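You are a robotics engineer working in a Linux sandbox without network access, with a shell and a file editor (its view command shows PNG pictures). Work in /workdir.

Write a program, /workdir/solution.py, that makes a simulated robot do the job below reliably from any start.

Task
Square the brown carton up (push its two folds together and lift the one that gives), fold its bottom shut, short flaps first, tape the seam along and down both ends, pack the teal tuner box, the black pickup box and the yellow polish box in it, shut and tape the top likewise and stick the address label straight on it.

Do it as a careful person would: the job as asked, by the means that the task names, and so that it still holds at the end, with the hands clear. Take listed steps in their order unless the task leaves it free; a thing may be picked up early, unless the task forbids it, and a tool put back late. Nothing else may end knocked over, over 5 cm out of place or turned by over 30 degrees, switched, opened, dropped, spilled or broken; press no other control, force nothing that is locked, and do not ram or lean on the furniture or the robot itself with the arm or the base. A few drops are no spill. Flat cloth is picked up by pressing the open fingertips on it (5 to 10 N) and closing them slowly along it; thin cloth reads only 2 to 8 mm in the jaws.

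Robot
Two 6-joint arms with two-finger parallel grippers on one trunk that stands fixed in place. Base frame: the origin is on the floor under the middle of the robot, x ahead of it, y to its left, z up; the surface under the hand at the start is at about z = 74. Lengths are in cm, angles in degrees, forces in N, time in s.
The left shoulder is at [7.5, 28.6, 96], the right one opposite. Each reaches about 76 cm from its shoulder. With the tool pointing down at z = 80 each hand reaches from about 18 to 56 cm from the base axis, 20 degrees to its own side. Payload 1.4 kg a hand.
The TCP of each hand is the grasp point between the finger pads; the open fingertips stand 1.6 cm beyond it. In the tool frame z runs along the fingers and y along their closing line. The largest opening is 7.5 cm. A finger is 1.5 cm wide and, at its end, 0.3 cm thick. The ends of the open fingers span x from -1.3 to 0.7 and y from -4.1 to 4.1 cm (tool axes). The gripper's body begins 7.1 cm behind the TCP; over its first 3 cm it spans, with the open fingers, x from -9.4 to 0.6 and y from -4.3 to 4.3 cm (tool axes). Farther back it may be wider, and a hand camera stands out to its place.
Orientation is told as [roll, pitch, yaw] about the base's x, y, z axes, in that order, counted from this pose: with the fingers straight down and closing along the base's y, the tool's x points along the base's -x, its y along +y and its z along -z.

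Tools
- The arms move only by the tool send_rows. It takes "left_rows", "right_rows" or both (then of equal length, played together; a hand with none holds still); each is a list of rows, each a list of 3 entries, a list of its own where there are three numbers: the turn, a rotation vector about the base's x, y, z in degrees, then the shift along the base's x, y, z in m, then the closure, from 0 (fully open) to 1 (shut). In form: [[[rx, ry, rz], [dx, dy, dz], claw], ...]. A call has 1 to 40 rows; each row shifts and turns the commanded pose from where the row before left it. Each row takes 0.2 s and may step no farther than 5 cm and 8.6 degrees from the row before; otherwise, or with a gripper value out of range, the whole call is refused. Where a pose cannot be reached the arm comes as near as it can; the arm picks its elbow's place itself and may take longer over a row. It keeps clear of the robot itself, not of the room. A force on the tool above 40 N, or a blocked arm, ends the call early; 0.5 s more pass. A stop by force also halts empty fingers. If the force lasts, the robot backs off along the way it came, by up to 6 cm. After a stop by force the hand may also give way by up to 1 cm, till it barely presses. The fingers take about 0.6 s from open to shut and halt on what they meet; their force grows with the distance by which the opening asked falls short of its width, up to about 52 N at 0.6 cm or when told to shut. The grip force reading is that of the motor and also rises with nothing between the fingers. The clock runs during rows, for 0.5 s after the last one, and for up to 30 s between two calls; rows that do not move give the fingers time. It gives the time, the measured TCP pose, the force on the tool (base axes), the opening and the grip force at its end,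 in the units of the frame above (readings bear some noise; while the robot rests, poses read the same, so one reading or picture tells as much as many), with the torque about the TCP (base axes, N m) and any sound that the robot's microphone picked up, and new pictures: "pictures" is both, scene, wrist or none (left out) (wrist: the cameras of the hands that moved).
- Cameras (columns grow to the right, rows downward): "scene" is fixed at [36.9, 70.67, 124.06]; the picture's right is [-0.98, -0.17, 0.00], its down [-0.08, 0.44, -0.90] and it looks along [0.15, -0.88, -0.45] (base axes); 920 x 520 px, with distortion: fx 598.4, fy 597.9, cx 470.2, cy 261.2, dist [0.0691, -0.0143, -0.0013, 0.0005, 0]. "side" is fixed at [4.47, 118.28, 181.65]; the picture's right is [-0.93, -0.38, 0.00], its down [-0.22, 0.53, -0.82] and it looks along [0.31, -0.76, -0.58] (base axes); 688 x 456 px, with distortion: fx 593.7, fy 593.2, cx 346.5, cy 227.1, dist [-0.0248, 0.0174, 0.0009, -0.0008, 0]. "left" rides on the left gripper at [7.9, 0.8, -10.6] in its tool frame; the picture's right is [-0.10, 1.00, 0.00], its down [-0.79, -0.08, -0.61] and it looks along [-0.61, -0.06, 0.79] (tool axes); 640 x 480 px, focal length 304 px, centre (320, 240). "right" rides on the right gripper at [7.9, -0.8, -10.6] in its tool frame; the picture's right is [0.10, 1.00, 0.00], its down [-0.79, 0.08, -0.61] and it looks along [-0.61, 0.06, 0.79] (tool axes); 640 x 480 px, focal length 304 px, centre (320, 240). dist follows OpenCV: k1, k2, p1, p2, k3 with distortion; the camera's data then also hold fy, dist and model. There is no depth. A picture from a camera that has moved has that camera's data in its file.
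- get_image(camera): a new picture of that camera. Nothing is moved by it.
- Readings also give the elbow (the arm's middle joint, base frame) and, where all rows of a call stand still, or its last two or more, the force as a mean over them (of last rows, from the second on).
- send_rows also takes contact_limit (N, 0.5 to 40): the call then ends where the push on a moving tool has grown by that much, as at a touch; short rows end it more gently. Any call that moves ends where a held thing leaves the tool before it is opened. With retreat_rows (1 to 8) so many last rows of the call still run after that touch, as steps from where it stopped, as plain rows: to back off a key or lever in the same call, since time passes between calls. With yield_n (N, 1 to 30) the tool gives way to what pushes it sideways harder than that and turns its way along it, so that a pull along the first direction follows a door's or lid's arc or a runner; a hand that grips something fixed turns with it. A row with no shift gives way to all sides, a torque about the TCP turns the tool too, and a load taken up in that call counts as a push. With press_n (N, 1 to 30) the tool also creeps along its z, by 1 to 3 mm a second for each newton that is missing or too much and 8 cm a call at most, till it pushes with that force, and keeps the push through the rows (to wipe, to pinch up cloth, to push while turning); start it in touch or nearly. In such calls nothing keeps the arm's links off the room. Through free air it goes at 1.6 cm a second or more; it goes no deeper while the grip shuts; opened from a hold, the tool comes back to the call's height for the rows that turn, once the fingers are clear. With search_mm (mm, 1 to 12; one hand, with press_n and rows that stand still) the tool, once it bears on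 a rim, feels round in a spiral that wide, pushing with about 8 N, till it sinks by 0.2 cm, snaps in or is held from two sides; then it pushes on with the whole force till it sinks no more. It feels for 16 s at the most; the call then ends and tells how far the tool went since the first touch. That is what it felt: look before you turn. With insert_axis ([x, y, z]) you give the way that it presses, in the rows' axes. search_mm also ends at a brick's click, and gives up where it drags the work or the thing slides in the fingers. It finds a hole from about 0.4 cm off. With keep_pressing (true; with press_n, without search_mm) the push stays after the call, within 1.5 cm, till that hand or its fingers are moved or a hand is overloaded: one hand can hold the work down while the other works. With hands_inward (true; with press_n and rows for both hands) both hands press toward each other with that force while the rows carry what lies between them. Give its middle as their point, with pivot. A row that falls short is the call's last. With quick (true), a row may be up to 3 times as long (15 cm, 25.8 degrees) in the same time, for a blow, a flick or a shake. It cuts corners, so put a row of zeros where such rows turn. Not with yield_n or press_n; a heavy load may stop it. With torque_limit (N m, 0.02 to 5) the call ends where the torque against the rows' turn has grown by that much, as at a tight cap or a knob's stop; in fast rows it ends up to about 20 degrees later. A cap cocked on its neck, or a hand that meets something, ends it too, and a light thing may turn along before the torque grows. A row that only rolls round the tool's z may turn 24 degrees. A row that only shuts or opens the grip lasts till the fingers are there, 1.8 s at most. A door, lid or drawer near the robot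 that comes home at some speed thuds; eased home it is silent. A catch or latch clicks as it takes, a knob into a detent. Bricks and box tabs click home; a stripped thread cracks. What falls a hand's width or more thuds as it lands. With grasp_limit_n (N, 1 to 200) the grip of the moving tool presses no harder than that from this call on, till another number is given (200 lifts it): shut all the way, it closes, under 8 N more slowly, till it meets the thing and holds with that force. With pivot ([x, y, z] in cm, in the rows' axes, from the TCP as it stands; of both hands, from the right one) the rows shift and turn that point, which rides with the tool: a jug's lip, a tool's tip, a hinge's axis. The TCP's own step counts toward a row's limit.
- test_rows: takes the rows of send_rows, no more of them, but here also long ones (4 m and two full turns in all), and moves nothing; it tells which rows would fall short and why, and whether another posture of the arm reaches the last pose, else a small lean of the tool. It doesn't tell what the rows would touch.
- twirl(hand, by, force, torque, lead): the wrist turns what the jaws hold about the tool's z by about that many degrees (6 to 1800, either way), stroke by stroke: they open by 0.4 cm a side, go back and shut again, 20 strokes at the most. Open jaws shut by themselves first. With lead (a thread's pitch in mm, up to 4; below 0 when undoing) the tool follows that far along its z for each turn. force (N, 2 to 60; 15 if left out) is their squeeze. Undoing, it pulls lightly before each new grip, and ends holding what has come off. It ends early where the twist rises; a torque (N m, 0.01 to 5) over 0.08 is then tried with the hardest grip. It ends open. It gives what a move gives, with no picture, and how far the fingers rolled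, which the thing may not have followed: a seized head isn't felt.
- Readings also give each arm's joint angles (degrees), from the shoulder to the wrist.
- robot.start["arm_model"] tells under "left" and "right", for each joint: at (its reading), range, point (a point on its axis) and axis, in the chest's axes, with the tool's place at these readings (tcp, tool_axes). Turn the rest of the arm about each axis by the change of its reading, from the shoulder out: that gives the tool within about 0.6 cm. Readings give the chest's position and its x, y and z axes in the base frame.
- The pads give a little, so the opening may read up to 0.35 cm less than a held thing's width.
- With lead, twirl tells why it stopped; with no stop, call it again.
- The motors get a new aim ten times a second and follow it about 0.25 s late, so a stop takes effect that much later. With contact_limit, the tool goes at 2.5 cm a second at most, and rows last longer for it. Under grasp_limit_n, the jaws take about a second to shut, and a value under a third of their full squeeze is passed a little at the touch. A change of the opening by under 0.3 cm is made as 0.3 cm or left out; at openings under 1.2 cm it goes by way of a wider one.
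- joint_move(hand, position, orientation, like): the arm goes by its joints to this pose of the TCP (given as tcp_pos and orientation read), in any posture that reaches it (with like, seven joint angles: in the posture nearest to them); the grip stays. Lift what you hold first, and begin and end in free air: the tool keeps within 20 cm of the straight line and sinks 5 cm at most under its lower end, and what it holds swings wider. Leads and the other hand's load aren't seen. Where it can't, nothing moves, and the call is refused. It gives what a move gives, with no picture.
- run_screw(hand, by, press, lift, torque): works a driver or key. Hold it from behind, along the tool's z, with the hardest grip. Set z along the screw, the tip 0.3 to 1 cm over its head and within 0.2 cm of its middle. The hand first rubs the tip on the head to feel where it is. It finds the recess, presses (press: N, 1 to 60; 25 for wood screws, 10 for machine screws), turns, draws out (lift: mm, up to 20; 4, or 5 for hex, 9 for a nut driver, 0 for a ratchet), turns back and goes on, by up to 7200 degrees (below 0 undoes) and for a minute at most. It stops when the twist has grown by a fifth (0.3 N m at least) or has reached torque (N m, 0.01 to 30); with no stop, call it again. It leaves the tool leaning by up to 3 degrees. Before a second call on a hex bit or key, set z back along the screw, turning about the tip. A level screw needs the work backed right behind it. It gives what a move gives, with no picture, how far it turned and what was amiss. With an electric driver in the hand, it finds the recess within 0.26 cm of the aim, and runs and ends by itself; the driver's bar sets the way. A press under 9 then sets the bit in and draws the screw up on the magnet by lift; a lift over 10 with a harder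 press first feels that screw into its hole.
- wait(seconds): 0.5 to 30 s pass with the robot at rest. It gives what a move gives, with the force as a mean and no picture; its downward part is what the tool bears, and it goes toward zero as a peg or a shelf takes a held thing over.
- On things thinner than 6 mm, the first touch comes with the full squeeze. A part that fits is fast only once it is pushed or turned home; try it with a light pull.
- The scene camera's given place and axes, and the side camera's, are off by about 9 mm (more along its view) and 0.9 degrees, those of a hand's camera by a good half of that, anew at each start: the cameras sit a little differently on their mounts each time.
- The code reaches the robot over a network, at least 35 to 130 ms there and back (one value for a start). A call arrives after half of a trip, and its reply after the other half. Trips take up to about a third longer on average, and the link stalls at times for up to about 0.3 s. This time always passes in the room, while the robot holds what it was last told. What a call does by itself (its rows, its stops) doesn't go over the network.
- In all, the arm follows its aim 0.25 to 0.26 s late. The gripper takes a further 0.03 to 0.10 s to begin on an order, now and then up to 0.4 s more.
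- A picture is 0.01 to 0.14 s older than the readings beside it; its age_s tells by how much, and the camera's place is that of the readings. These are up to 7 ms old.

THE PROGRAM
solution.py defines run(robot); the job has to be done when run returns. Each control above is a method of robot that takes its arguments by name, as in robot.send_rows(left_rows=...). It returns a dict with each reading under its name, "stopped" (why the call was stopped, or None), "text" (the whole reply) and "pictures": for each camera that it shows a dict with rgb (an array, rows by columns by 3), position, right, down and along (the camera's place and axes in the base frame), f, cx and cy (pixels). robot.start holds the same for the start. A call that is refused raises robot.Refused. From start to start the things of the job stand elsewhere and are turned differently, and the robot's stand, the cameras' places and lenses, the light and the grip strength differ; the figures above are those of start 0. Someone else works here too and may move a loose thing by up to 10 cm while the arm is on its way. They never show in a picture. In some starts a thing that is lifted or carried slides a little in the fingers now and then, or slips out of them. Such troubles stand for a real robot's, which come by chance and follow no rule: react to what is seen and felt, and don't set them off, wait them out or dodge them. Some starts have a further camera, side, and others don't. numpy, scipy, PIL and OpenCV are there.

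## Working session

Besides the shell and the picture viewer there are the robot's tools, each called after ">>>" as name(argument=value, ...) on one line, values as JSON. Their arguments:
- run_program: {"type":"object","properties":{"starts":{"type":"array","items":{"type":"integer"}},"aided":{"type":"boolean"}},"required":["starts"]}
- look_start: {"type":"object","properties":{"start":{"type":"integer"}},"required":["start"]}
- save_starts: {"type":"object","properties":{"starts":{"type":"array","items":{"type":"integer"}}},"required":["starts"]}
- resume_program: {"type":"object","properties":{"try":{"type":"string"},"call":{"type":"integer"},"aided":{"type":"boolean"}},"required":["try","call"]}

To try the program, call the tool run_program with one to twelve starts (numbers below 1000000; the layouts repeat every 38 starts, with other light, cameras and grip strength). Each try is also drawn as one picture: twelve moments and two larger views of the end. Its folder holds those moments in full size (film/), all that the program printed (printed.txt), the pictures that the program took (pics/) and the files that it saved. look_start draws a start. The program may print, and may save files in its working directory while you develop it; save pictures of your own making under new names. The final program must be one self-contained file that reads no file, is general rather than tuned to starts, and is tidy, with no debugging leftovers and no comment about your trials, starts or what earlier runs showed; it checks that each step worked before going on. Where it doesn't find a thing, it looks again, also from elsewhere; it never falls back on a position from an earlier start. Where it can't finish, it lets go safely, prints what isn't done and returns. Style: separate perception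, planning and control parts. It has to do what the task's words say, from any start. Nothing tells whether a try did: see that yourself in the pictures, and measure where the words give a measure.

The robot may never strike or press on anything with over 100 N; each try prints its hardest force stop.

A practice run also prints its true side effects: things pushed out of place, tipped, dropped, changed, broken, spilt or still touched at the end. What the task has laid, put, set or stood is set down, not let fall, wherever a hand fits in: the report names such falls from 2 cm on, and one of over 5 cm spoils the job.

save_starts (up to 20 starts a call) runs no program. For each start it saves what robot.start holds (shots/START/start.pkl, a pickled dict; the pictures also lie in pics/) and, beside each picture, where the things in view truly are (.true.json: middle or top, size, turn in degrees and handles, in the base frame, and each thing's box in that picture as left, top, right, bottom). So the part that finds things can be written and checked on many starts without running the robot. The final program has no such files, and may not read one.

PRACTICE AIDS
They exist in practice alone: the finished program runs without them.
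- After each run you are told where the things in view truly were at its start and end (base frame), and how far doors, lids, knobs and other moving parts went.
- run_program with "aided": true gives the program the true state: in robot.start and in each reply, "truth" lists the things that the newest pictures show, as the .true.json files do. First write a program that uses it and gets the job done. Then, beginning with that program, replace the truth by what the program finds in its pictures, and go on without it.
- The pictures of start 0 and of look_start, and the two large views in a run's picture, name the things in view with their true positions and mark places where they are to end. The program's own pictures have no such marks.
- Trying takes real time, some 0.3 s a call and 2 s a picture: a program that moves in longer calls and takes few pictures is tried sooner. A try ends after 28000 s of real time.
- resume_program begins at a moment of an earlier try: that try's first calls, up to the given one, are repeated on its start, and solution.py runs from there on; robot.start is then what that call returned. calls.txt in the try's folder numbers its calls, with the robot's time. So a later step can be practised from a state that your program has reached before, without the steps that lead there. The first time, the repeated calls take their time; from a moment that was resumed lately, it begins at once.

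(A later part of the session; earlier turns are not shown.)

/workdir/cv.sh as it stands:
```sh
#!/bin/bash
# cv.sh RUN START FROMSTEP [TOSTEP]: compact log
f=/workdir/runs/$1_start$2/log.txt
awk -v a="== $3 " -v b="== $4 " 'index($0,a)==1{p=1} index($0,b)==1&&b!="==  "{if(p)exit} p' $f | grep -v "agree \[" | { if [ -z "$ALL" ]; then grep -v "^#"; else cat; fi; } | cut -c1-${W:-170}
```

```bash
cd /workdir && cat src/f2_flaps.py
```

```text
# ---------------------------------------------------------------- planning: folding the flaps

CREASE_TORQUE = (31.0, 46.0)
NEARLY_SQUARE = 5
SPAN_OFFSET = 2.4
HOLD_FORCE = 15.0
HOLD_REACH = 6.7
PINCHED_UP_TO = 45
AJAR = 2.0
TAPED_DOWN = 68


def crease_force(axis, angle, reach):
    return CREASE_TORQUE[axis] / reach * np.interp(angle, (0, 11, 60), (0, 1, 0.8))


def squared(carton, angle):
    """The carton, as its short flaps force it square when they are folded in by an angle."""
    return Carton(carton.pose, carton.shear * np.interp(angle, (10, 40), (1, 0)), carton.below)


def fold_options(carton, axis, side, stations, offsets):
    """Ways to fold a flap with the pad of the outer finger; stations are (angle, reach from the hinge, gap)."""
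    upright = squared(carton, 25).flap(axis, side, 0)
    across, out = upright.R[:, 0], upright.R[:, 2]
    tilts = [(tilt, fade) for tilt in range(-48, 49, 12) for fade in (0, 0.004)[:1 + (abs(tilt) > 20)]]
    for offset, camera, (tilt, fade), lean, growth in itertools.product(offsets, (1, -1), tilts, (0, 12, 24, 36), (0, 0.15, 0.3)):
        aims = []
        for angle, reach, gap in stations:
            flap = squared(carton, angle).flap(axis, side, angle)
            axes = turn(across, lean + growth * angle) @ turn(out, tilt * (1 - fade * angle)) @ tool_axes(-Z, camera * across)
            outer = np.sign(axes[:, 1] @ out)
            corner = vec(-0.3 - np.sign(round(axes[2, 0], 3)), outer * (gap / 2 + 0.25 * (lean + (1 + growth) * angle > 90)), 1.6)
            push = -flap.R[:, 2] * crease_force(axis, angle, reach)
            place = flap(0, reach, CARD / 2) + carton.pose.R[:, 1 - axis] * offset
            aims.append(Aim.at(place, axes, corner, push, gap))
        beside = aims[0].away(out * (aims[0].gap / 2 - 0.5))
        yield lean / 60 + growth / 2 + abs(tilt) / 150 + abs(offset - offsets[0]) / 10, [beside.away(Z * 3.5), beside] + aims


def span_aim(carton, angle, load=1.0):
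    """The open left hand with one fingertip on the left short flap; at 90 degrees the other meets the right one."""
    flap = squared(carton, 90).flap(0, 1, angle)
    side = carton.pose.R[:, 1]
    axes = turn(carton.pose.R[:, 0], -28) @ tool_axes(-Z, side)
    corner = vec(0.7, FULL_GAP / 2, 1.6)
    reach = WALL_HALF[0] - FULL_GAP / 2
    return Aim.at(flap(SPAN_OFFSET, reach, CARD / 2), axes, corner, -flap.R[:, 2] * load * crease_force(0, angle, reach), FULL_GAP)


def far_flap_angles(start):
    return [max(angle, min(start, PINCHED_UP_TO)) for angle in (0, 18, 35, PINCHED_UP_TO, PINCHED_UP_TO + 3, 60, 73, 86)]


def pinch_options(carton, start):
    """Ways for the right hand to take the far long flap by its corner, turn it, and push it on with the jaws ajar."""
    seam = carton.pose.R[:, 0]
    for tilt in range(50, 76, 5):
        aims = []
        for angle in far_flap_angles(start):
            flap, held = carton.flap(1, -1, angle), carton.flap(1, -1, min(angle, PINCHED_UP_TO))
            axes = turn(held.R[:, 2], tilt) @ tool_axes(-held.R[:, 1], -seam)
            if angle <= PINCHED_UP_TO:
                aims.append(Aim.at(flap(0, 6.6, 0) - seam * 9.4, axes, vec(-0.3, 0, 0.3), -Z * max(0, angle - 20) / 3.5, 0.0))
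            else:
                pad = vec(0.7, np.sign(axes[:, 1] @ held.R[:, 2]) * AJAR / 2, 1.6)
                push = -unit(flap.R[:, 2] + Z / 2) * (crease_force(1, angle, 6.2) + (angle - 40) / 15)
                aims.append(Aim.at(flap(0, 6.2, CARD / 2) - seam * 8.2, axes, pad, push, AJAR))
        around = aims[0].changed(gap=3.0)
        yield abs(tilt - 60) / 20, [around.away(-around.pose.R[:, 2] * 4.5), around] + aims


def pressing_aim(carton, axes, along, across, height, force):
    """A shut hand's aim that presses its lowest corner on the shut flaps, or stands over them."""
    corner = vec(-0.3 - np.sign(axes[2, 0]), -0.25 * np.sign(axes[2, 1]), 1.6)
    return Aim.at(carton.pose(along, across, SHUT_HEIGHT + height), axes, corner, -Z * force, 0.0)


def holding_aim(carton, along, lean, stagger, angles, force):
    """The open right hand with a fingertip on each long flap, the far one farther along the seam by stagger."""
    near, far = (carton.flap(1, side, angle)(0, HOLD_REACH, CARD / 2) + carton.pose.R[:, 0] * (along - side * stagger / 2)
                 for side, angle in zip((1, -1), angles))
    closing = unit(near - far)
    axes = turn(closing, -lean) @ tool_axes(-Z, np.cross(Z, closing))
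    return Aim.at((near + far) / 2, axes, vec(0.7, 0, 1.6), -Z * force, min(FULL_GAP, np.linalg.norm(near - far)) if force else FULL_GAP)


def hold_stations(far):
    """How far the hand has turned, the angles of the near and the far flap, and the force, while both are pressed down."""
    springy = far < TAPED_DOWN
    return (0, (48, np.clip(far, 28, 48)), 0.0), (0, (62, 54), 4.0 * springy), (0.4, (77, 73), 9.0 * springy), (1, (90, 90), HOLD_FORCE)


def hold_options(carton, stations):
    """Ways to press both long flaps down together; the hand turns as they sink, to keep its arm beside the seam."""
    for along, lean, stagger in itertools.product((5, 3, 7, 1), (42, 34, 48), (3.0, 3.8)):
        aims = [holding_aim(carton, along, lean, stagger * share, angles, force) for share, angles, force in stations]
        yield abs(along - 5) / 8 + abs(stagger - 3) / 2 + abs(lean - 42) / 30, [aims[0].away(Z * 4)] + aims + [aims[-1].away(Z * 1.5)]


def aside_options(carton, lifted):
    """Ways for that hand to make way for the roller and press on the far flap, beside the seam."""
    for along, way, lean, twist in itertools.product((2, -1, -4), (240, 255), (20, 30, 40), (-30, 0, 30, 60, 90)):
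        axes = carton.pose.R @ turn(Z, way) @ turn(Y, lean) @ turn(Z, twist) @ TOOL_DOWN
        over, down = (pressing_aim(carton, axes, along, -5.2, *station) for station in ((1.5, 0), (0, HOLD_FORCE)))
        yield (lean + abs(twist - 30) / 6) / 60 + abs(along - 2) / 6, [lifted.toward(over, 0.5), over, down]


def plan_short_flaps(room, carton):
    """The aims with which the left and the right hand fold the short flaps in."""
    stations = {"left": [(angle, 6.4, 4.0) for angle in (0, 20, 40, 60, 75, 75, 75)],
                "right": [(0, 6.6, 3.8), (20, 6.6, 3.8), (40, 6.6, 3.8), (60, 6.4, 3.8), (78, 6.1, 3.8), (90, 5.3, 1.5), (102, 4.6, 1.5)]}
    touched = {hand: [squared(carton, angle).blocks(max(20, angle)) for angle, _, _ in some[:1] * 2 + some] for hand, some in stations.items()}
    offsets = [2.5, 1.5, 3.5] if carton.shear <= NEARLY_SQUARE else [1.5, 0.5, 2.5]
    left = room.choose("left", fold_options(carton, 0, 1, stations["left"], offsets[:2]), ignore=[CARTON], touched=touched["left"])
    others = [aim.posture("left") for aim in left[:-1] + [span_aim(carton, 92)]]
    right = room.choose("right", fold_options(carton, 0, -1, stations["right"], offsets), others, ignore=[CARTON], touched=touched["right"])
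    return left, right


def plan_far_flap(room, carton, start, left):
    """The right hand's aims at the far long flap: near it, about it, and at each of its angles. The last come with the near flap down."""
    angles = [start] * 2 + far_flap_angles(start)
    touched = [carton.blocks(92, (-4, angle))[:-1] if angle <= PINCHED_UP_TO else [] for angle in angles]
    others = [left if angle <= PINCHED_UP_TO else None for angle in angles]
    return room.choose("right", pinch_options(carton, start), others, ignore=[CARTON], touched=touched, enough=2.5)


def plan_near_flap(room, carton, far):
    """The left hand's aims that push the near long flap down while the right hand holds the far one, and keep it down after."""
    stations = [(angle, reach, 4.5) for angle, reach in ((0, 6.9), (12, 7.0), (24, 7.0), (38, 7.0), (56, 6.8), (74, 6.5), (91, 6.2))]
    touched = [carton.blocks(92, (max(20, angle), PINCHED_UP_TO)) for angle, _, _ in stations[:1] * 2 + stations]
    right = [aim.posture("right") for aim in far]
    options = fold_options(carton, 1, 1, stations, [-1, 1, 3])
    return room.choose("left", options, right[:1] * 8 + [Sweep(right)], ignore=[CARTON], touched=touched, enough=2.0)
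```

```bash
cd /workdir && for f in runs/09[0156]_*/log.txt; do grep -B2 "after span" $f | grep -o "SEEN.*shear [0-9]* \[[^]]*\]\|T \[[^]]*\]" | sed 's/SEEN.*shear [0-9]* //' | paste -sd' '; done | sort | uniq -c | sort -rn | head -50; ./cv.sh 096 59 pack | head -90
```

```text
      3 
      2 [93 93  0 -3] T [0, 0, 1, 0] [90 90  0  0] T [94, 94, 1, 0]
      1 [93 93 33  0] T [0, 0, 1, 0] [93 93  0  0] T [96, 95, 1, 0]
      1 [93 93 30  0] T [1, 0, 1, 0] [93 90 -3  3] T [95, 95, 1, 0]
      1 [93 93 -3 -3] T [1, 0, 1, 0]
      1 [93 93 -3 -3] T [0, 0, 2, 0] [93 93  0  0] T [94, 94, 1, 0]
      1 [93 93 -3 -3] T [0, 0, 1, 0] [93 93  0  0] T [94, 94, 1, 0]
      1 [93 93 -3  0] T [1, 0, 1, 0] [93 93  0  0] T [95, 95, 1, 0]
      1 [93 93 -3  0] T [1, 0, 1, 0] [93 93  0  0] T [93, 93, 1, 0]
      1 [93 93  0 -3] T [1, 0, 1, 0] [93 93 -3  0] T [95, 95, 1, 0]
      1 [93 93  0 -3] T [1, 0, 1, 0] [93 93 -3  0] T [94, 94, 1, 0]
      1 [93 93  0 -3] T [1, 0, 1, 0] [93 93  0  3] T [95, 95, 1, 0]
      1 [93 93  0 -3] T [1, 0, 1, 0] [93 93  0  0] T [96, 96, 1, 0]
      1 [93 93  0 -3] T [1, 0, 1, 0] [90 90  0  0] T [94, 94, 1, 0]
      1 [93 93  0 -3] T [1, 0, 1, 0] [90 90  0  0] T [93, 93, 1, 0]
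      1 [93 93  0 -3] T [1, 0, 1, 0]
      1 [93 93  0 -3] T [0, 0, 1, 0] [93 93  0  3] T [94, 94, 1, 0]
      1 [93 93  0 -3] T [0, 0, 1, 0] [93 93  0  0] T [95, 94, 1, 0]
      1 [93 93  0 -3] T [0, 0, 1, 0] [93 93  0  0] T [94, 94, 1, 0]
      1 [93 93  0 -3] T [0, 0, 1, 0] [90 90  3  0] T [92, 92, 1, 0]
      1 [93 93  0 -3] T [0, 0, 1, 0] [90 90  0 -3] T [93, 93, 1, -1]
      1 [93 93  0 -3] T [0, 0, 1, 0] [90 90  0  0] T [93, 93, 1, 0]
      1 [93 93  0 -3] T [0, 0, 1, 0]
      1 [93 93  0 -3] T [0, 0, 0, 1]
      1 [93 93  0  0] T [1, 0, 1, 0] [93 93  0  0] T [92, 92, 1, 0]
      1 [93 93  0  0] T [1, 0, 1, 0]
      1 [93 93  0  0] T [0, 0, 1, 0] [93 93 30  0] T [93, 92, -1, 0]
      1 [93 93  0  0] T [0, 0, 1, 0] [93 93  0  3] T [94, 94, 1, 0]
      1 [93 90 -3  0] T [1, -1, 1, 0] [93 93  0  0] T [93, 93, 1, 0]
      1 [93 90  0 -3] T [1, 0, 1, 0] [93 93  0  0] T [94, 94, 1, 0]
      1 [93 90  0 -3] T [1, 0, 0, 1] [90 90  0 -3] T [93, 93, 1, 0]
      1 [90 93 -3 -3] T [0, 0, 1, 0] [93 93 27  0] T [94, 94, -1, 0]
      1 [90 93 -3  0] T [1, 0, 1, 0] [93 93  0  0] T [94, 94, -2, 0]
      1 [90 93  0 -3] T [1, 0, 1, 0] [93 90  0 -3] T [94, 94, 1, -1]
      1 [90 93  0 -3] T [0, 0, 1, 0] [93 93 -3  0] T [94, 94, 1, 0]
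== pack from call 238 cpu 52 MB 272
   note teal tuner box [ 36.9 -33.5] 84 err [0.1 0. ] 0.2
   note teal tuner box [ 36.9 -33.5] 84 err [0.  0.1] 0.0
   in carton teal tuner box [ 2.5  3.2 -2.6] 3
   note black pickup box [ 22.6 -34.5] 97 err [ 0.1 -0.3] 0.1
   note black pickup box [ 22.7 -34.3] 97 err [ 0.2 -0. ] 0.4
   note black pickup box [ 24.5 -31.9] 97 err [1.9 1.9] 0.4
   note black pickup box [ 22.6 -32.7] 98 err [-0.1  1.1] 0.7
   note black pickup box [ 22.8 -34.1] 97 err [ 0.1 -0.2] 0.1
   note black pickup box [ 22.8 -34.1] 96 err [ 0.1 -0.2] -0.5
   note black pickup box [ 22.8 -34.1] 97 err [ 0.1 -0.2] 0.1
   note black pickup box [ 25.1 -35.9] 97 err [ 2.5 -2. ] 0.1
   note black pickup box [ 22.6 -33.9] 97 err [-0.1 -0.1] 0.3
   note black pickup box [ 22.8 -34.1] 97 err [ 0.1 -0.2] -0.1
   note black pickup box [ 22.6 -33.9] 97 err [-0.1 -0.1] 0.3
   note black pickup box [ 23.7 -42.9] 97 err [ 0.6 -5.8] 0.3
   note black pickup box [ 23.1 -37.1] 98 err [-0.  -0.1] 0.7
   note black pickup box [ 23.2 -37.2] 96 err [ 0.  -0.1] -0.9
   note black pickup box [ 23.1 -37.1] 98 err [-0.  -0.1] 0.7
   note black pickup box [ 25.5 -39. ] 98 err [ 1.6 -1.4] 0.7
   note black pickup box [ 24.  -37.6] 96 err [ 0.1 -0. ] -0.5
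   note black pickup box [ 24.2 -37.8] 97 err [ 0.3 -0.2] 0.1
   note black pickup box [ 24.  -37.6] 96 err [ 0.1 -0. ] -0.5
   in carton black pickup box [ 3.2 -4.8 -2.9] 0
   note yellow polish box [ 44.7 -28. ] 98 err [ 0.1 -0. ] 0.9
   note yellow polish box [ 44.6 -27.9] 97 err [-0.  0.] 0.1
   in carton yellow polish box [ 3.8 -3.6  0.6] 0
   SEEN [39.   4.  79.3] 36.9 shear 0 [0 0 0 3] agree 0.16 views 2 cpu 0.64
   TRUE [39.2  4.1 79.2] 37.0 up 0 wall 90.3 B [90, 90, 90, 90] T [0, -2, 1, 0]
   clamp [ 0. -8.  6.] [0. 8. 6.] -> [39.5  3.5] 37 cpu 0.37
   SEEN [39.3  3.2 79.3] 35.8 shear 0 [0 0 0 0] agree 0.18 views 2 cpu 0.61
   TRUE [39.5  3.3 79.2] 37.0 up 0 wall 90.3 B [90, 90, 90, 90] T [0, -1, 1, 0]
== fold2 from call 351 cpu 92 MB 272
   SEEN [39.4  3.2 79.3] 36.0 shear 0 [39 93  0  3] agree 0.35 views 1 cpu 0.38
   TRUE [39.4  3.3 79.2] 37.0 up 0 wall 90.3 B [90, 90, 90, 90] T [38, 97, 1, 0]
   SEEN [39.6  3.1 79.3] 35.3 shear 0 [93 93  0  3] agree 0.17 views 1 cpu 0.4
   TRUE [39.3  3.3 79.2] 37.0 up 0 wall 90.2 B [90, 90, 90, 90] T [94, 94, 1, 0]
   after span [ 0.4 -0.  -0.2] [-0.  -0.1 -0.1]
   TRUE [39.3  3.3 79.2] 37.0 up 0 wall 90.2 B [90, 90, 90, 90] T [94, 94, 1, 0]
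   after far_flap [-0.1  0.  -0.3] [-0.   0.3  0.1]
   TRUE [39.6  3.7 79.2] 36.0 up 0 wall 90.2 B [90, 90, 90, 90] T [86, 87, 44, 0]
   SEEN [39.5  3.5 79.3] 35.7 shear 0 [84 84  0 54] agree 0.29 views 1 cpu 0.42
   TRUE [39.6  3.7 79.2] 36.0 up 0 wall 90.2 B [90, 90, 90, 90] T [86, 87, 44, 0]
   after near_flap [ 0. -0. -0.] [0. 0. 0.]
   TRUE [39.5  3.9 79.2] 35.0 up 0 wall 90.2 B [90, 90, 90, 90] T [87, 87, 40, 50]
   SEEN [39.4  3.7 79.3] 35.7 shear 0 [87 87 48 42] agree 0.2 views 2 cpu 0.98
   TRUE [39.5  3.9 79.2] 35.0 up 0 wall 90.2 B [90, 90, 90, 90] T [87, 87, 40, 50]
== tape2 from call 391 cpu 106 MB 272
   SEEN [39.4  3.8 79.3] 34.8 shear 0 [90 90 87 90] agree 0.29 views 1 cpu 0.44
   TRUE [39.5  3.9 79.2] 35.0 up 0 wall 90.2 B [90, 90, 90, 90] T [90, 90, 90, 89]
   after hold_down [-0.   0.  -0.2] [-0.8 -0.7 -0. ]
   TRUE [39.5  3.9 79.2] 35.0 up 0 wall 90.2 B [90, 90, 90, 90] T [90, 90, 90, 89]
   swing [36. 26.] 39 cpu 0.06
   note tape gun [34.2 25.4] 32 err [-0. -0.] 0.1
   note tape gun [33.8 25.4] 33 err [-0.4 -0. ] 1.0
   note tape gun [33.7 23. ] 39 err [-0.4 -0.2] 0.0
   note tape gun [34.  23.1] 39 err [-0.1 -0. ] 0.0
   note tape gun [33.9 23. ] 39 err [-0.3 -0.2] 0.0
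   note tape gun [34.  23.1] 39 err [-0.1 -0. ] 0.0
   slip [-0.1  0.   0. ] 1.4 roller [-0.1  0.  -0.5]
   slip [-0.2  0.   0.2] 1.3 roller [-0.2  0.   0.3]
   stroke miss [ 0.4 -0.3  0.6] R [-0.4 -1.1 -0.3] felt [  7.5 -11.9  -9.6]
   stroke miss [ 0.4 -0.2  0.4] R [-0.3 -1.1 -0.2] felt [  7.7 -16.6 -12.6]
   stroke miss [ 0.4  0.2 -0.4] R [-0.1 -1.  -0.1] felt [-0.8  7.5  5.8]
   stroke miss [-0.1 -0.3  0.1] R [-0.1 -1.  -0.1] felt [ 0.1  9.4 -1.8]
   stroke miss [-0.2  0.1 -0. ] R [-0.1 -1.  -0.1] felt [  0.   -2.9 -11.4]
   stroke miss [ 1.4 -0.4  0. ] R [ 0.2 -0.1 -0.3] felt [-1.  -0.3 -6.7]
   stroke miss [ 1.  -0.6  0.6] R [ 0.2 -0.1 -0.3] felt [-1.9 -0.7 -1.5]
   stroke miss [-0.1  0.3 -0.1] R [ 0.2 -0.1 -0.1] felt [-7.5 -0.5  1. ]
   stroke miss [-0.2  0.4  0.2] R [ 0.2 -0.1 -0.2] felt [-7.5 -0.8  0.8]
   stroke miss [-0.2 -0.   0.1] R [-0.8  0.  -0.3] felt [0.9 1.3 1. ]
   note tape gun [33.7 23. ] 39 err [-0.2  0. ] 9.0
   note tape gun [33.7 23. ] 30 err [-0.2  0. ] 0.1
   SEEN [40.7  2.  79.3] 53.0 shear 0 [87 87 51 54] agree 0.22 views 2 cpu 1.01
   TRUE [40.8  1.8 79.2] 53.0 up 0 wall 90.1 B [90, 90, 90, 90] T [87, 87, 52, 52]
   TAPE [0.07, 0.01, 0.01, 0.0, 0.03, 0.01, 0.63, 0.63, 0.19, 0.07, 0.07, 0.01, 0.47, 0.01, 0.27] views 6
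!  MISHAP the tape does not lie along the whole seam and down both ends ['tape:2966']
   TRUE [40.8  1.8 79.2] 53.0 up 0 wall 90.1 B [90, 90, 90, 90] T [87, 87, 52, 52]
   SEEN [40.8  1.7 79.3] 52.7 shear 0 [87 90 51 54] agree 0.26 views 2 cpu 0.87
   TRUE [40.8  1.8 79.2] 53.0 up 0 wall 90.1 B [90, 90, 90, 90] T [87, 87, 52, 52]
!  MISHAP the right hand has no room to work ['tape:2955', 'lift_to:2486', 'take:2476', 'swivel:2462', 'plan_swivel:1575', 'choose:1111']
   TRUE [40.8  1.8 79.2] 53.0 up 0 wall 90.1 B [90, 90, 90, 90] T [87, 87, 52, 52]
   SEEN [40.8  1.8 79.3] 53.2 shear 0 [87 90 51 54] agree 0.25 views 2 cpu 0.89
   TRUE [40.8  1.8 79.2] 53.0 up 0 wall 90.1 B [90, 90, 90, 90] T [87, 87, 52, 52]
!  MISHAP the right hand has no room to work ['tape:2955', 'lift_to:2486', 'take:2476', 'swivel:2462', 'plan_swivel:1575', 'choose:1111']
   TRUE [40.8  1.8 79.2] 53.0 up 0 wall 90.1 B [90, 90, 90, 90] T [87, 87, 52, 52]
!! TROUBLE the right hand has no room to work ['do:2909', 'tape:2955', 'lift_to:2486', 'take:2476', 'swivel:2462', 'plan_swivel:1575', 'choose:1111']
   TRUE [40.8  1.8 79.2] 53.0 up 0 wall 90.1 B [90, 90, 90, 90] T [87, 87, 52, 52]
```

```bash
cd /workdir && cat src/g_eyes.py
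```

```text
# ---------------------------------------------------------------- control: looking

SURVEY = ((34, -30, 100, -10, -5, 40), (36, -28, 104, -30, 15, 70), (48, -12, 98, 10, -25, 60), (28, -6, 90, -30, -15, 80),
          (42, -4, 96, 0, -45, 15), (44, -26, 98, 0, -35, -10), (34, -12, 104, 0, -18, 0), (32, -2, 96, 10, -20, -55),
          (34, 0, 108, 20, 10, -65), (36, -24, 90, 30, 15, -90), (32, -28, 106, 20, 0, -90), (42, -22, 106, 10, -20, -40))
UNSEEN = [Block(Pose((60, 0, TABLE_Z + 4)), (200, 200, 10)), Block(Pose((50, -62, 100)), (200, 40, 200)),
          Block(Pose((50, 0, TABLE_Z), turn(Y, 24)) @ Pose((10, 0, 14)), (20, 200, 30))]
SIGHT = unit(vec(0, -0.3, 1))


def sight_options(hand, mount, target, distance, heading, drop, gap, here):
    """Ways to get a target into the free part of the hand's picture, seen about along a heading and from a height angle."""
    upright = tool_axes(SIGHT, X).T
    for swing, more, roll, back in itertools.product((0, -20, 20, -40, 40, -60, 60), (0, 12, -12, 25), range(-90, 91, 30), (0, 5)):
        way = turn(Z, heading + swing) @ turn(Y, drop + more) @ X
        axes = tool_axes(way, turn(Z, heading + swing) @ Y) @ turn(Z, roll) @ upright
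        pose = Pose(target - way * (distance + back), axes) @ mount.inv()
        yield abs(swing) / 50 + abs(more) / 25 + back / 10 + here.gap(pose)[1] / 200, [Aim(pose, gap=gap)]


class Eyes:
    """Takes pictures with the hands' cameras and keeps track of where the things are."""

    def __init__(self, arms):
        self.arms, self.room = arms, arms.room
        self.places, self.views = {}, []
        self.table = self.carton = self.frame = self.flaps = None

    def survey(self):
        """Looks over the table from many sides, learns the arms' errors from the pictures and finds the things."""
        arms, views = self.arms, []
        self.room.blocks["surroundings"] = UNSEEN
        for hand in SIDE:
            arms.rest(hand)
        for hand in SIDE:
            for spot in SURVEY:
                arms.travel(hand, mirrored(hand, *spot, FULL_GAP))
                views.append(arms.look(hand, slack=31))
            arms.rest(hand)
        arms.recalibrate(calibrate(views, match_features(views)))
        self.table = find_table(views)
        for name, thing in THINGS.items():
            self.note(name, find(thing, views, self.table, self.screens(name)) or self.seek(name))
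        self.room.bound(self.table, find_leaflet(views, self.table), self.places[GUN])

    def note(self, name, pose):
        self.places[name] = pose
        self.room.put(name, pose)
        return pose

    def tip(self, name):
        """Notes that a box lies on its next face."""
        thing = self.room.things[name] = self.room.tipped(name)
        self.note(name, self.places[name].shifted(Z * (thing.height - self.places[name].p[2])))

    def forget(self, name):
        self.places.pop(name, None)
        self.room.blocks.pop(name, None)

    def screens(self, *shown):
        return self.room.obstacles(("table", "surroundings", *shown))

    def look_at(self, hand, target, distance, heading=None, drop=52):
        """A view of a place; unless a heading is given, from the hand's own side."""
        arms = self.arms
        heading = Pose(R=tool_axes(Z, target - arm_base(hand))).yaw if heading is None else heading
        options = sight_options(hand, arms.models[hand].mount, target, distance, heading, drop, arms.opening[hand], arms.pose(hand))
        aims = self.room.choose(hand, sorted(options, key=lambda option: option[0]), arms.posture(OTHER[hand]), arms.load[hand], least=2.0, enough=2.6)
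        arms.travel(hand, aims[0])
        return arms.look(hand)

    def seek(self, name):
        """Looks over the whole table for a thing, with whichever hands are free to."""
        views = []
        hands = sorted(SIDE, key=lambda hand: (hand == "left") != (name == GUN))
        for hand in (hand for hand in hands if self.arms.aim[hand].push @ Z > -1):
            for x, y in ((35, 32), (55, 28), (45, 5), (30, 12)):
                try:
                    views.append(self.look_at(hand, vec(x, SIDE[hand] * y, TABLE_Z), 34))
                except Trouble:
                    continue
            self.arms.rest(hand)
            for thing in [self.room.things[name]] + ([self.room.tipped(name)] if name in BOXES else []) if views else ():
                pose = find(thing, views, self.table, self.screens(name), self.places.get(name))
                if pose:
                    self.room.things[name] = thing
                    return pose
        raise Trouble(f"the {name} is not to be seen")

    def locate(self, name, views):
        """Where a thing lies now: near where it was, as some views show, or else wherever further looks find it."""
        thing, last = self.room.things[name], self.places[name]
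        fit = Fit(thing.shape, views, self.screens(name))
        pose = fit.search(last, 1, 5)
        if fit.soundness(pose) > 1.2 * SOUND_FIT:
            return self.note(name, pose)
        hand = views[0].hand
        wider = [self.look_at(hand, last.p, 32, heading) for heading in (None, 60 * SIDE[hand])]
        return self.note(name, find(thing, views + wider, self.table, self.screens(name), last) or self.seek(name))

    def stays(self, name, *hands):
        """Whether a thing still lies where it was, as the hands see it from where they are."""
        last, before = self.places[name], [self.arms.aim[hand] for hand in hands]
        shift, spin = last.gap(self.locate(name, [self.arms.look(hand) for hand in hands]))
        if shift > 0.9 or spin > 4:
            return False
        self.note(name, last)
        for hand, aim in zip(hands, before):
            if aim is not self.arms.aim[hand]:
                self.arms.travel(hand, aim)
        return True

    def refresh(self, name, hand):
        """Looks at a thing that a hand has just let go of."""
        self.locate(name, [self.arms.look(hand)])

    def slip(self, before):
        """How the tape gun has moved in the left hand since a view of it."""
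        return gun_slip(before, self.arms.look("left"), self.arms.models["left"].mount, TAPING_GRASP)

    def inspect(self, forms, guess, hands=tuple(SIDE)):
        """Looks at the opened carton, which has one of some forms and is about on a level frame."""
        middle, views = forms[0][0](guess).pose.p, []
        for distance, heading, reach, swing in ((36, 50, 3, 10), (42, 10, 12, 40)):
            views += [self.look_at(hand, middle, distance, -SIDE[hand] * heading) for hand in hands]
            frame, carton, flaps, agreement = fit_carton(forms, guess, views, self.screens(CARTON), reach, swing)
            if agreement > SOUND_CARTON:
                self.frame, self.flaps, self.views = frame, flaps, views
                return self.expect(carton, flap_height(flaps[1].min()))
        raise Trouble("the carton is not as it should be")

    def expect(self, carton, above=OPEN_HEIGHT):
        self.places.pop(CARTON, None)
        self.carton, self.room.blocks[CARTON] = carton, [carton.hull(above)]
        return carton

    def tube(self, middle):
        """The opened carton, which lies about over a level frame."""
        self.expect(lying(middle))
        self.frame = middle
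        return self.inspect(LYING_FORMS, middle)

    def standing(self, *states, hands=tuple(SIDE)):
        """The carton, which stands about where it was expected, with its flaps about in one of some states."""
        below, highest = self.carton.below, min(np.hstack(state).min() for state in states)
        self.expect(self.carton, flap_height(highest))
        return self.inspect([form for state in states for form in standing_forms(below, state)], self.carton.ground, hands)

    def tape(self, known):
        """For each place on the tape's track, whether there is tape on it, as is known of some."""
        carton = self.standing(SHUT, HALF_SHUT)
        taped = known | (np.max([tape_contrasts(carton, view) for view in self.views], axis=0) > TAPE_CONTRAST)
        for hand, swing, drop in (("right", 20, 45), ("left", -130, 45), ("right", -5, 25), ("left", -155, 25)):
            if not (taped[:8] if hand == "right" else taped[-8:]).all():
                with contextlib.suppress(Trouble):
                    view = self.look_at(hand, carton.pose(9 * SIDE[hand], 0, 3), 26, carton.pose.yaw + swing, drop)
                    taped |= tape_contrasts(carton, view) > TAPE_CONTRAST
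        return taped

    def label(self):
        """Where the label lies on the shut carton, or None."""
        lid = self.carton.pose @ Pose(Z * SHUT_HEIGHT)
        views = []
        for hand in SIDE:
            views.append(self.look_at(hand, lid.p, 28, drop=65))
            fit = Fit(label_shape(), views)
            pose = fit.search(lid, 6, 20)
            if min(fit.agreement(pose)) > SOUND_LABEL:
                return pose
            self.arms.rest(hand)
        return None
```

```bash
cd /workdir && ALL=1 W=190 ./cv.sh 096 59 tape2 | head -75; cat src/f2_clamp.py
```

```text
== tape2 from call 391 cpu 106 MB 272
#392 t762 l [ 30.8  32.1 102.5] F2 g4.49 w 90.2 
#393 t764 r [44.5  6.9 94.1] F5 g7.5 w 90.2 
#394 t765 r [44.2  7.  93.7] F4 g7.5 w 90.2 
#395 t766 r [44.2  6.9 93.8] F4 g7.5 w 90.2 
#396 t772 r [42.5  6.3 84.5] F20 g4.24 w 90.2 
#397 t774 l [34.1 13.6 97.9] F3 g4.49 w 90.2 
   SEEN [39.4  3.8 79.3] 34.8 shear 0 [90 90 87 90] agree 0.29 views 1 cpu 0.44
   TRUE [39.5  3.9 79.2] 35.0 up 0 wall 90.2 B [90, 90, 90, 90] T [90, 90, 90, 89]
   after hold_down [-0.   0.  -0.2] [-0.8 -0.7 -0. ]
   TRUE [39.5  3.9 79.2] 35.0 up 0 wall 90.2 B [90, 90, 90, 90] T [90, 90, 90, 89]
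   swing [36. 26.] 39 cpu 0.06
#400 t778 l [27.7 18.8 80.8] F2 g6.01 w 90.2 
   note tape gun [34.2 25.4] 32 err [-0. -0.] 0.1
   note tape gun [33.8 25.4] 33 err [-0.4 -0. ] 1.0
#402 t779 l [27.6 18.9 74.7] F2 g6.01 w 90.2 
#403 t780 l [27.3 19.2 74.6] F2 g6.01 w 90.2 
#404 t781 l [27.4 19.4 74.7] F2 g6.01 w 90.2 
#405 t782 l [27.5 19.4 74.9] F3 g6.01 w 90.2 
#406 t783 l [27.5 19.4 74.9] F1 g2.21 w 90.2 
#407 t785 l [28.  16.2 75. ] F3 g2.18 w 90.2 
#408 t786 l [27.9 16.3 75. ] F2 g5.98 w 90.1 
#409 t788 l [27.9 16.3 81.1] F2 g5.98 w 90.1 
   note tape gun [33.7 23. ] 39 err [-0.4 -0.2] 0.0
   note tape gun [34.  23.1] 39 err [-0.1 -0. ] 0.0
#411 t795 l [30.2 17.6 80.5] F2 g5.98 w 90.1 
   note tape gun [33.9 23. ] 39 err [-0.3 -0.2] 0.0
   note tape gun [34.  23.1] 39 err [-0.1 -0. ] 0.0
#413 t797 l [30.2 17.7 74.5] F3 g5.98 w 90.1 
#414 t798 l [30.3 17.7 74.7] F2 g5.98 w 90.1 
#415 t798 l [30.2 17.7 74.8] F2 g5.98 w 90.1 
#416 t800 l [30.3 17.7 74.8] F1 g2.18 w 90.1 
#418 t802 l [30.  17.9 81.9] F6 g2.18 w 90.1 
   slip [-0.1  0.   0. ] 1.4 roller [-0.1  0.  -0.5]
#420 t808 l [25.2 -5.  96. ] F6 g2.18 w 90.1 
   slip [-0.2  0.   0.2] 1.3 roller [-0.2  0.   0.3]
#422 t810 l [26.3 -4.9 98.9] F6 g2.18 w 90.1 
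#423 t811 l [ 26.1  -4.8 100.6] F6 g2.18 w 90.1 
#424 t812 l [ 26.2  -4.7 100.8] F3 g2.18 w 90.1 
#425 t812 l [ 26.2  -4.7 100.8] F2 g2.18 w 90.1 
#426 t814 l [ 27.1  -4.1 101.1] F10 g2.18 r [43.4  5.9 84.3] F19 g4.24 w 90.1 
   stroke miss [ 0.4 -0.3  0.6] R [-0.4 -1.1 -0.3] felt [  7.5 -11.9  -9.6]
#427 t816 l [ 27.1  -4.  104.8] F10 g2.18 r [43.4  5.9 84.3] F19 g4.24 w 90.1 
   stroke miss [ 0.4 -0.2  0.4] R [-0.3 -1.1 -0.2] felt [  7.7 -16.6 -12.6]
#428 t820 l [ 29.5  -2.6 107.4] F3 g2.18 r [43.6  6.1 84.5] F20 g4.24 w 90.1 
   stroke miss [ 0.4  0.2 -0.4] R [-0.1 -1.  -0.1] felt [-0.8  7.5  5.8]
#429 t820 l [ 29.3  -2.7 107.5] F4 g2.18 w 90.1 
#430 t821 l [ 29.3  -2.7 108. ] F7 g2.18 w 90.1 
#431 t822 l [ 29.3  -2.8 107.9] F4 g2.18 w 90.1 
#432 t824 l [ 29.4  -2.8 106.2] F4 g2.18 r [43.7  6.1 84.5] F18 g4.26 w 90.1 
   stroke miss [-0.1 -0.3  0.1] R [-0.1 -1.  -0.1] felt [ 0.1  9.4 -1.8]
#433 t825 l [ 32.2  -1.5 106.2] F3 g2.18 r [43.7  6.1 84.5] F18 g4.26 w 90.1 
   stroke miss [-0.2  0.1 -0. ] R [-0.1 -1.  -0.1] felt [  0.   -2.9 -11.4]
#434 t832 r [43.1  0.4 84.1] F12 g0.0 w 90.1 
#435 t837 l [ 46.    6.1 105.6] F1 g2.18 r [43.1  0.4 84.1] F12 g0.0 w 90.1 
#436 t842 l [ 59.3  15.1 102.9] F6 g2.18 r [43.1  0.4 84.1] F12 g0.0 w 90.1  heard: rip
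   stroke miss [ 1.4 -0.4  0. ] R [ 0.2 -0.1 -0.3] felt [-1.  -0.3 -6.7]
#437 t846 l [63.6 18.  99.7] F5 g2.18 r [43.1  0.4 84.1] F12 g0.0 w 90.1  heard: rip
   stroke miss [ 1.  -0.6  0.6] R [ 0.2 -0.1 -0.3] felt [-1.9 -0.7 -1.5]
#438 t847 l [63.5 18.1 98.7] F2 g2.18 w 90.1 
#439 t848 l [63.3 18.1 98.2] F3 g2.18 w 90.1 
#440 t850 l [62.1 17.4 98.3] F12 g2.18 r [43.2  0.4 84.2] F14 g0.0 w 90.1  heard: rip
   stroke miss [-0.1  0.3 -0.1] R [ 0.2 -0.1 -0.1] felt [-7.5 -0.5  1. ]
#441 t851 l [62.  17.2 94.7] F6 g2.18 r [43.2  0.4 84.1] F13 g0.0 w 90.1  heard: snap
   stroke miss [-0.2  0.4  0.2] R [ 0.2 -0.1 -0.2] felt [-7.5 -0.8  0.8]
#442 t856 l [61.3 16.6 97.3] F6 g2.18 r [42.4 -0.1 84.1] F14 g0.0 w 90.1 
   stroke miss [-0.2 -0.   0.1] R [-0.8  0.  -0.3] felt [0.9 1.3 1. ]
#443 t857 r [42.4  0.2 86.3] F4 g0.0 w 90.1 
#444 t866 l [30.1 17.6 80.9] F2 g2.18 w 90.1 
#445 t867 l [30.  17.8 80.8] F6 g2.18 w 90.1 
#446 t868 l [30.  17.8 81. ] F4 g2.18 w 90.1 
#447 t870 l [29.8 17.6 75.1] F3 g2.18 w 90.1 
#448 t871 l [30.1 17.8 75.1] F2 g5.98 w 90.1 
#449 t872 l [30. 18. 81.] F2 g5.98 w 90.1 
   note tape gun [33.7 23. ] 39 err [-0.2  0. ] 9.0


# ---------------------------------------------------------------- planning: carrying the carton between both hands

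CARTON_FORCE = 11.0
BITE = 2.8
REARING = 28
END_FACE = WALL_HALF[0] + CARD / 2
GRIPPING_CORNERS = (vec(0.27, 0.75, 0.6), vec(0.3, 0.55, 0.78), vec(0.05, 0.8, 0.6), vec(0.45, 0.65, 0.61), vec(0.3, 0.85, 0.43))


def clamp_options(hand, stations):
    """Ways for a shut hand to press on an end wall. Its tip grips with a corner of a finger's back, and slips when set on squarely."""
    inward = -SIDE[hand] * X
    for (rank, facing), back, side in itertools.product(enumerate(GRIPPING_CORNERS), (1, -1), range(0, 360, 10)):
        axes = turn(X, side) @ tool_axes(inward, Z) @ tool_axes(unit(facing * (1, back, 1)), X).T
        yield rank / 10, [Aim.at(line(-inward * (END_FACE + out)), line.R @ axes, vec(0.7, 0.25 * back, 1.6), line.R @ inward * force, 0.0)
                          for line, out, force in stations]


def plan_clamp(room, ways):
    """Of some ways (lines between the hands, and the carton at their end) the first that both hands can take: their aims, and that carton."""
    for lines, carton in ways:
        stations = ([(lines[0], out, 0) for out in (2.2, 0.6, -0.1)] + [(line, 0, CARTON_FORCE) for line in lines]
                    + [(lines[-1], out, 0) for out in (0, 2.2)])
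        touched = [[Block(line, (2 * END_FACE, 30, 30))] for line, _, _ in stations]
        with contextlib.suppress(Trouble):
            return {hand: room.choose(hand, clamp_options(hand, stations), ignore=[CARTON], touched=touched, least=0.5, enough=2.0)
                    for hand in SIDE}, carton
    raise Trouble("the hands have no room to take the carton")


def level(pose, across, height):
    """A level line along a pose's x, at a distance across it and a height over the table."""
    return Pose((*pose(0, across, 0)[:2], TABLE_Z + height), turn(Z, pose.yaw))


def outline(block):
    return Shape().solid(block, None, 3.0).rims


def free_places(room, start, goal, below, shear=0.0):
    """The standing carton at those frames from a goal back to a start where it has room."""
    cartons = [standing(start.toward(goal, share), below, shear) for share in (1, 0.75, 0.5, 0.25, 0)]
    return [carton for carton in cartons[:-1] if room.space(outline(carton.hull()), [CARTON]) > 1.2] + cartons[-1:]


def rearing(tube, angle):
    """The lying tube, tipped up about the edge of its far end."""
    edge = tube.wall(1, -1)(0, -OPEN_HEIGHT, CARD / 2)
    return Carton(tube.pose.turned(tube.pose.R[:, 0], -angle, edge), tube.shear)


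def righting(start, end):
    """The tube on its way from one pose to another, its lowest corner a little over the table."""
    for share in (0.2, 0.4, 0.6, 0.8, 1.0):
        carton = Carton(start.pose.toward(end.pose, share), start.shear)
        yield Carton(carton.pose.shifted(Z * (TABLE_Z + 2.2 - carton.hull().corners()[:, 2].min())), start.shear)


def rearing_options(tube, end):
    """Ways to hook the lower finger under the lying tube's uppermost flap, close the jaws on the flap as it rises into
    line with them, and set the tube on its end."""
    carried = list(righting(rearing(tube, REARING), end))
    for slope in (25, 35, 45, 55):
        hooked = [(rearing(tube, REARING * share), slope * (1 - share)) for share in (0, 0.15, 0.4, 0.7, 1)]
        for camera, tilt, along in itertools.product((1, -1), (0, -15, 15, -30), (0, -3, 3, -5.5, 5.5)):
            def aim(carton, askew=0, gap=0.0, slack=0.0):
                flap = carton.flap(1, 1, 0)
                axes = flap.R @ turn(X, askew) @ turn(Z, tilt * camera) @ tool_axes(-Y, X * camera)
                lower = -np.sign(axes[:, 1] @ flap.R[:, 2])
                return Aim.at(flap(along, FLAP, -CARD / 2), axes, vec(0, lower * (max(gap, CARD) / 2 - slack), 1.6 - BITE), gap=gap)

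            about, down = aim(tube, slope, FULL_GAP, 3.2 - slope / 30), aim(end)
            yield slope / 50 + abs(tilt) / 40 + abs(along) / 8, {
                "near": [about.away(-about.pose.R[:, 2] * 4)], "about": [about],
                "hook": [aim(carton, askew, BITE * math.tan(math.radians(askew)) + 0.6) for carton, askew in hooked],
                "carry": [aim(carton) for carton in carried], "down": [down], "off": [down.changed(gap=4.0).away(-down.pose.R[:, 2] * 5)]}


def plan_standing_up(room, tube, goal):
    """A hand, its aims that set the lying tube on its top end as near to a level frame as they can, and the carton there."""
    ends = itertools.product((0, 180, 25, 155, 50, 130, 75, 105), (0, -3, -6), (0, -4, 4))
    best, plan = -math.inf, None
    for cost, spin, back, aside in sorted((abs(wrap(spin, 180)) / 60 - back / 8 + abs(aside) / 8, spin, back, aside) for spin, back, aside in ends):
        end = standing(goal.shifted((back, aside, 0)) @ Pose(R=turn(Z, spin - 180)), OPEN_HEIGHT, tube.shear)
        if best > 1.2 - cost or abs(wrap(end.pose.yaw - tube.pose.yaw)) > 110:
            continue
        space = room.space(np.vstack([outline(carton.hull()) for carton in (*righting(rearing(tube, REARING), end), end)]), [CARTON])
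        for hand in SIDE:
            ease, stages = room.rank(hand, rearing_options(tube, end), REST[OTHER[hand]].posture(OTHER[hand]), ignore=[CARTON], enough=1.6)
            if min(ease, space + 0.5) - cost > best:
                best, plan = min(ease, space + 0.5) - cost, (hand, stages, end.faced())
    if plan is None:
        raise Trouble("the hands have no room to stand it up")
    return plan


def plan_lift(room, carton, goal):
    """The carton, taken near its top, is lifted a little and carried as far toward a level frame as can be."""
    height = carton.below + SHUT_HEIGHT - 2.8
    return plan_clamp(room, [([level(carton.pose.toward(there.pose, share), 0, height + lift) for share, lift in ((0, 0), (0, 1.2), (1, 1.2), (1, 0))], there)
                             for there in free_places(room, carton.ground, goal, carton.below)[:-1]])


def swivel_options(carton, side, spin):
    """Ways for a shut hand to push on one long wall near its end, and to follow it as the carton turns on the spot."""
    for lean, swing, twist in itertools.product((30, 45, 60), (0, -25, 25, -50, 50), range(0, 360, 45)):
        def aim(share, out, force=0.0):
            wall = Carton(carton.pose @ Pose(R=turn(Z, spin * share)), 0, carton.below).wall(1, side)
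            axes = wall.R @ turn(Y, swing) @ turn(X, lean) @ tool_axes(-Y, X) @ turn(Z, twist)
            return Aim.at(wall(8.5 * np.sign(spin), 0.5, CARD / 2 + 0.5 + out), axes, FINGERTIP, -wall.R[:, 2] * force, 0.0)

        yield abs(lean - 45) / 50 + abs(swing) / 60, [aim(0, 2.2), aim(0, 0.3)] + [aim(share, 0, 2) for share in (0, 0.35, 0.7, 1)] + [aim(1, 2.5)]


def plan_swivel(room, carton, spin, above):
    """Both hands' aims that turn the standing carton on the spot, and the carton afterwards."""
    cartons = [Carton(carton.pose @ Pose(R=turn(Z, spin * share)), 0, carton.below) for share in (0, 0, 0, 0.35, 0.7, 1, 1)]
    return {hand: room.choose(hand, swivel_options(carton, SIDE[hand], spin), ignore=[CARTON], touched=[[at.hull(above)] for at in cartons],
                              least=0.3, enough=1.5) for hand in SIDE}, cartons[-1]


ROLLING = ((2, 9.1, 0), (0.5, 11.5, 25), (-1.5, 13.2, 50), (-2.5, 14, 80), (-2.5, 15.5, 120))
LANDING = ((10, 15.5, 145), (7.5, 13.7, 145), (3.6, 12.8, 158), (0.4, 11.2, 170), (-2, 9.3, 180))


def plan_turning_over(room, carton, goal):
    """The carton, taken low and to one side, rolls over as it is lifted, and is let down about the edge of its bottom."""
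    ways = []
    for short, side in itertools.product((0, 3, 6, 9), (1, -1)):
        end = standing(goal @ Pose(-Y * side * short), SHUT_HEIGHT)
        lines = [level(at.pose, side * across, height) for at, stations in ((carton, ROLLING), (end, LANDING)) for across, height, _ in stations]
        hull = carton.hull(SHUT_HEIGHT).on(lines[0].inv())
        swept = np.vstack([outline(hull.on(line @ Pose(R=turn(X, side * roll)))) for line, (_, _, roll) in zip(lines, ROLLING + LANDING)])
        ways.append((min(room.space(swept, [CARTON]), 1.5), lines, end))
    return plan_clamp(room, [way[1:] for way in sorted(ways, key=lambda way: -way[0]) if way[0] > -0.5])


def lifting_options(cartons):
    """Ways to pinch the edge of a long flap and take the carton through a list of poses, hanging from it."""
    for side, camera, tilt, along in itertools.product((1, -1), (1, -1), (0, -15, 15, -30, 30, -45, 45), (0, -3, 3)):
        grasp = Pose((along, FLAP - 1.8, 0), turn(Z, tilt) @ tool_axes(-Y, X * camera))
        held = [Aim(carton.flap(1, side, 0) @ grasp, gap=0.0) for carton in cartons]
        about, down = held[0].changed(gap=4.0), held[-1]
        yield abs(tilt) / 60 + abs(along) / 10, {
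            "near": [about.away(-about.pose.R[:, 2] * 5)], "about": [about], "carry": [aim.away(Z * 2) for aim in held],
            "down": [down], "off": [down.changed(gap=4.0).away(-down.pose.R[:, 2] * 5)]}


def plan_shift(room, carton, places):
    """A hand, and its aims that take the carton by a flap to the first of some places that they can; and the carton there."""
    for there in places:
        cartons = [Carton(carton.pose.toward(there.pose, share), carton.shear, carton.below) for share in np.linspace(0, 1, 4)]
        plans = [(*room.rank(hand, lifting_options(cartons), REST[OTHER[hand]].posture(OTHER[hand]), ignore=[CARTON], enough=2.0), hand)
                 for hand in SIDE]
        _, aims, hand = max(plans, key=lambda plan: plan[0])
        if aims:
            return hand, aims, cartons[-1]
    raise Trouble("the hands have no room to move the carton")
```

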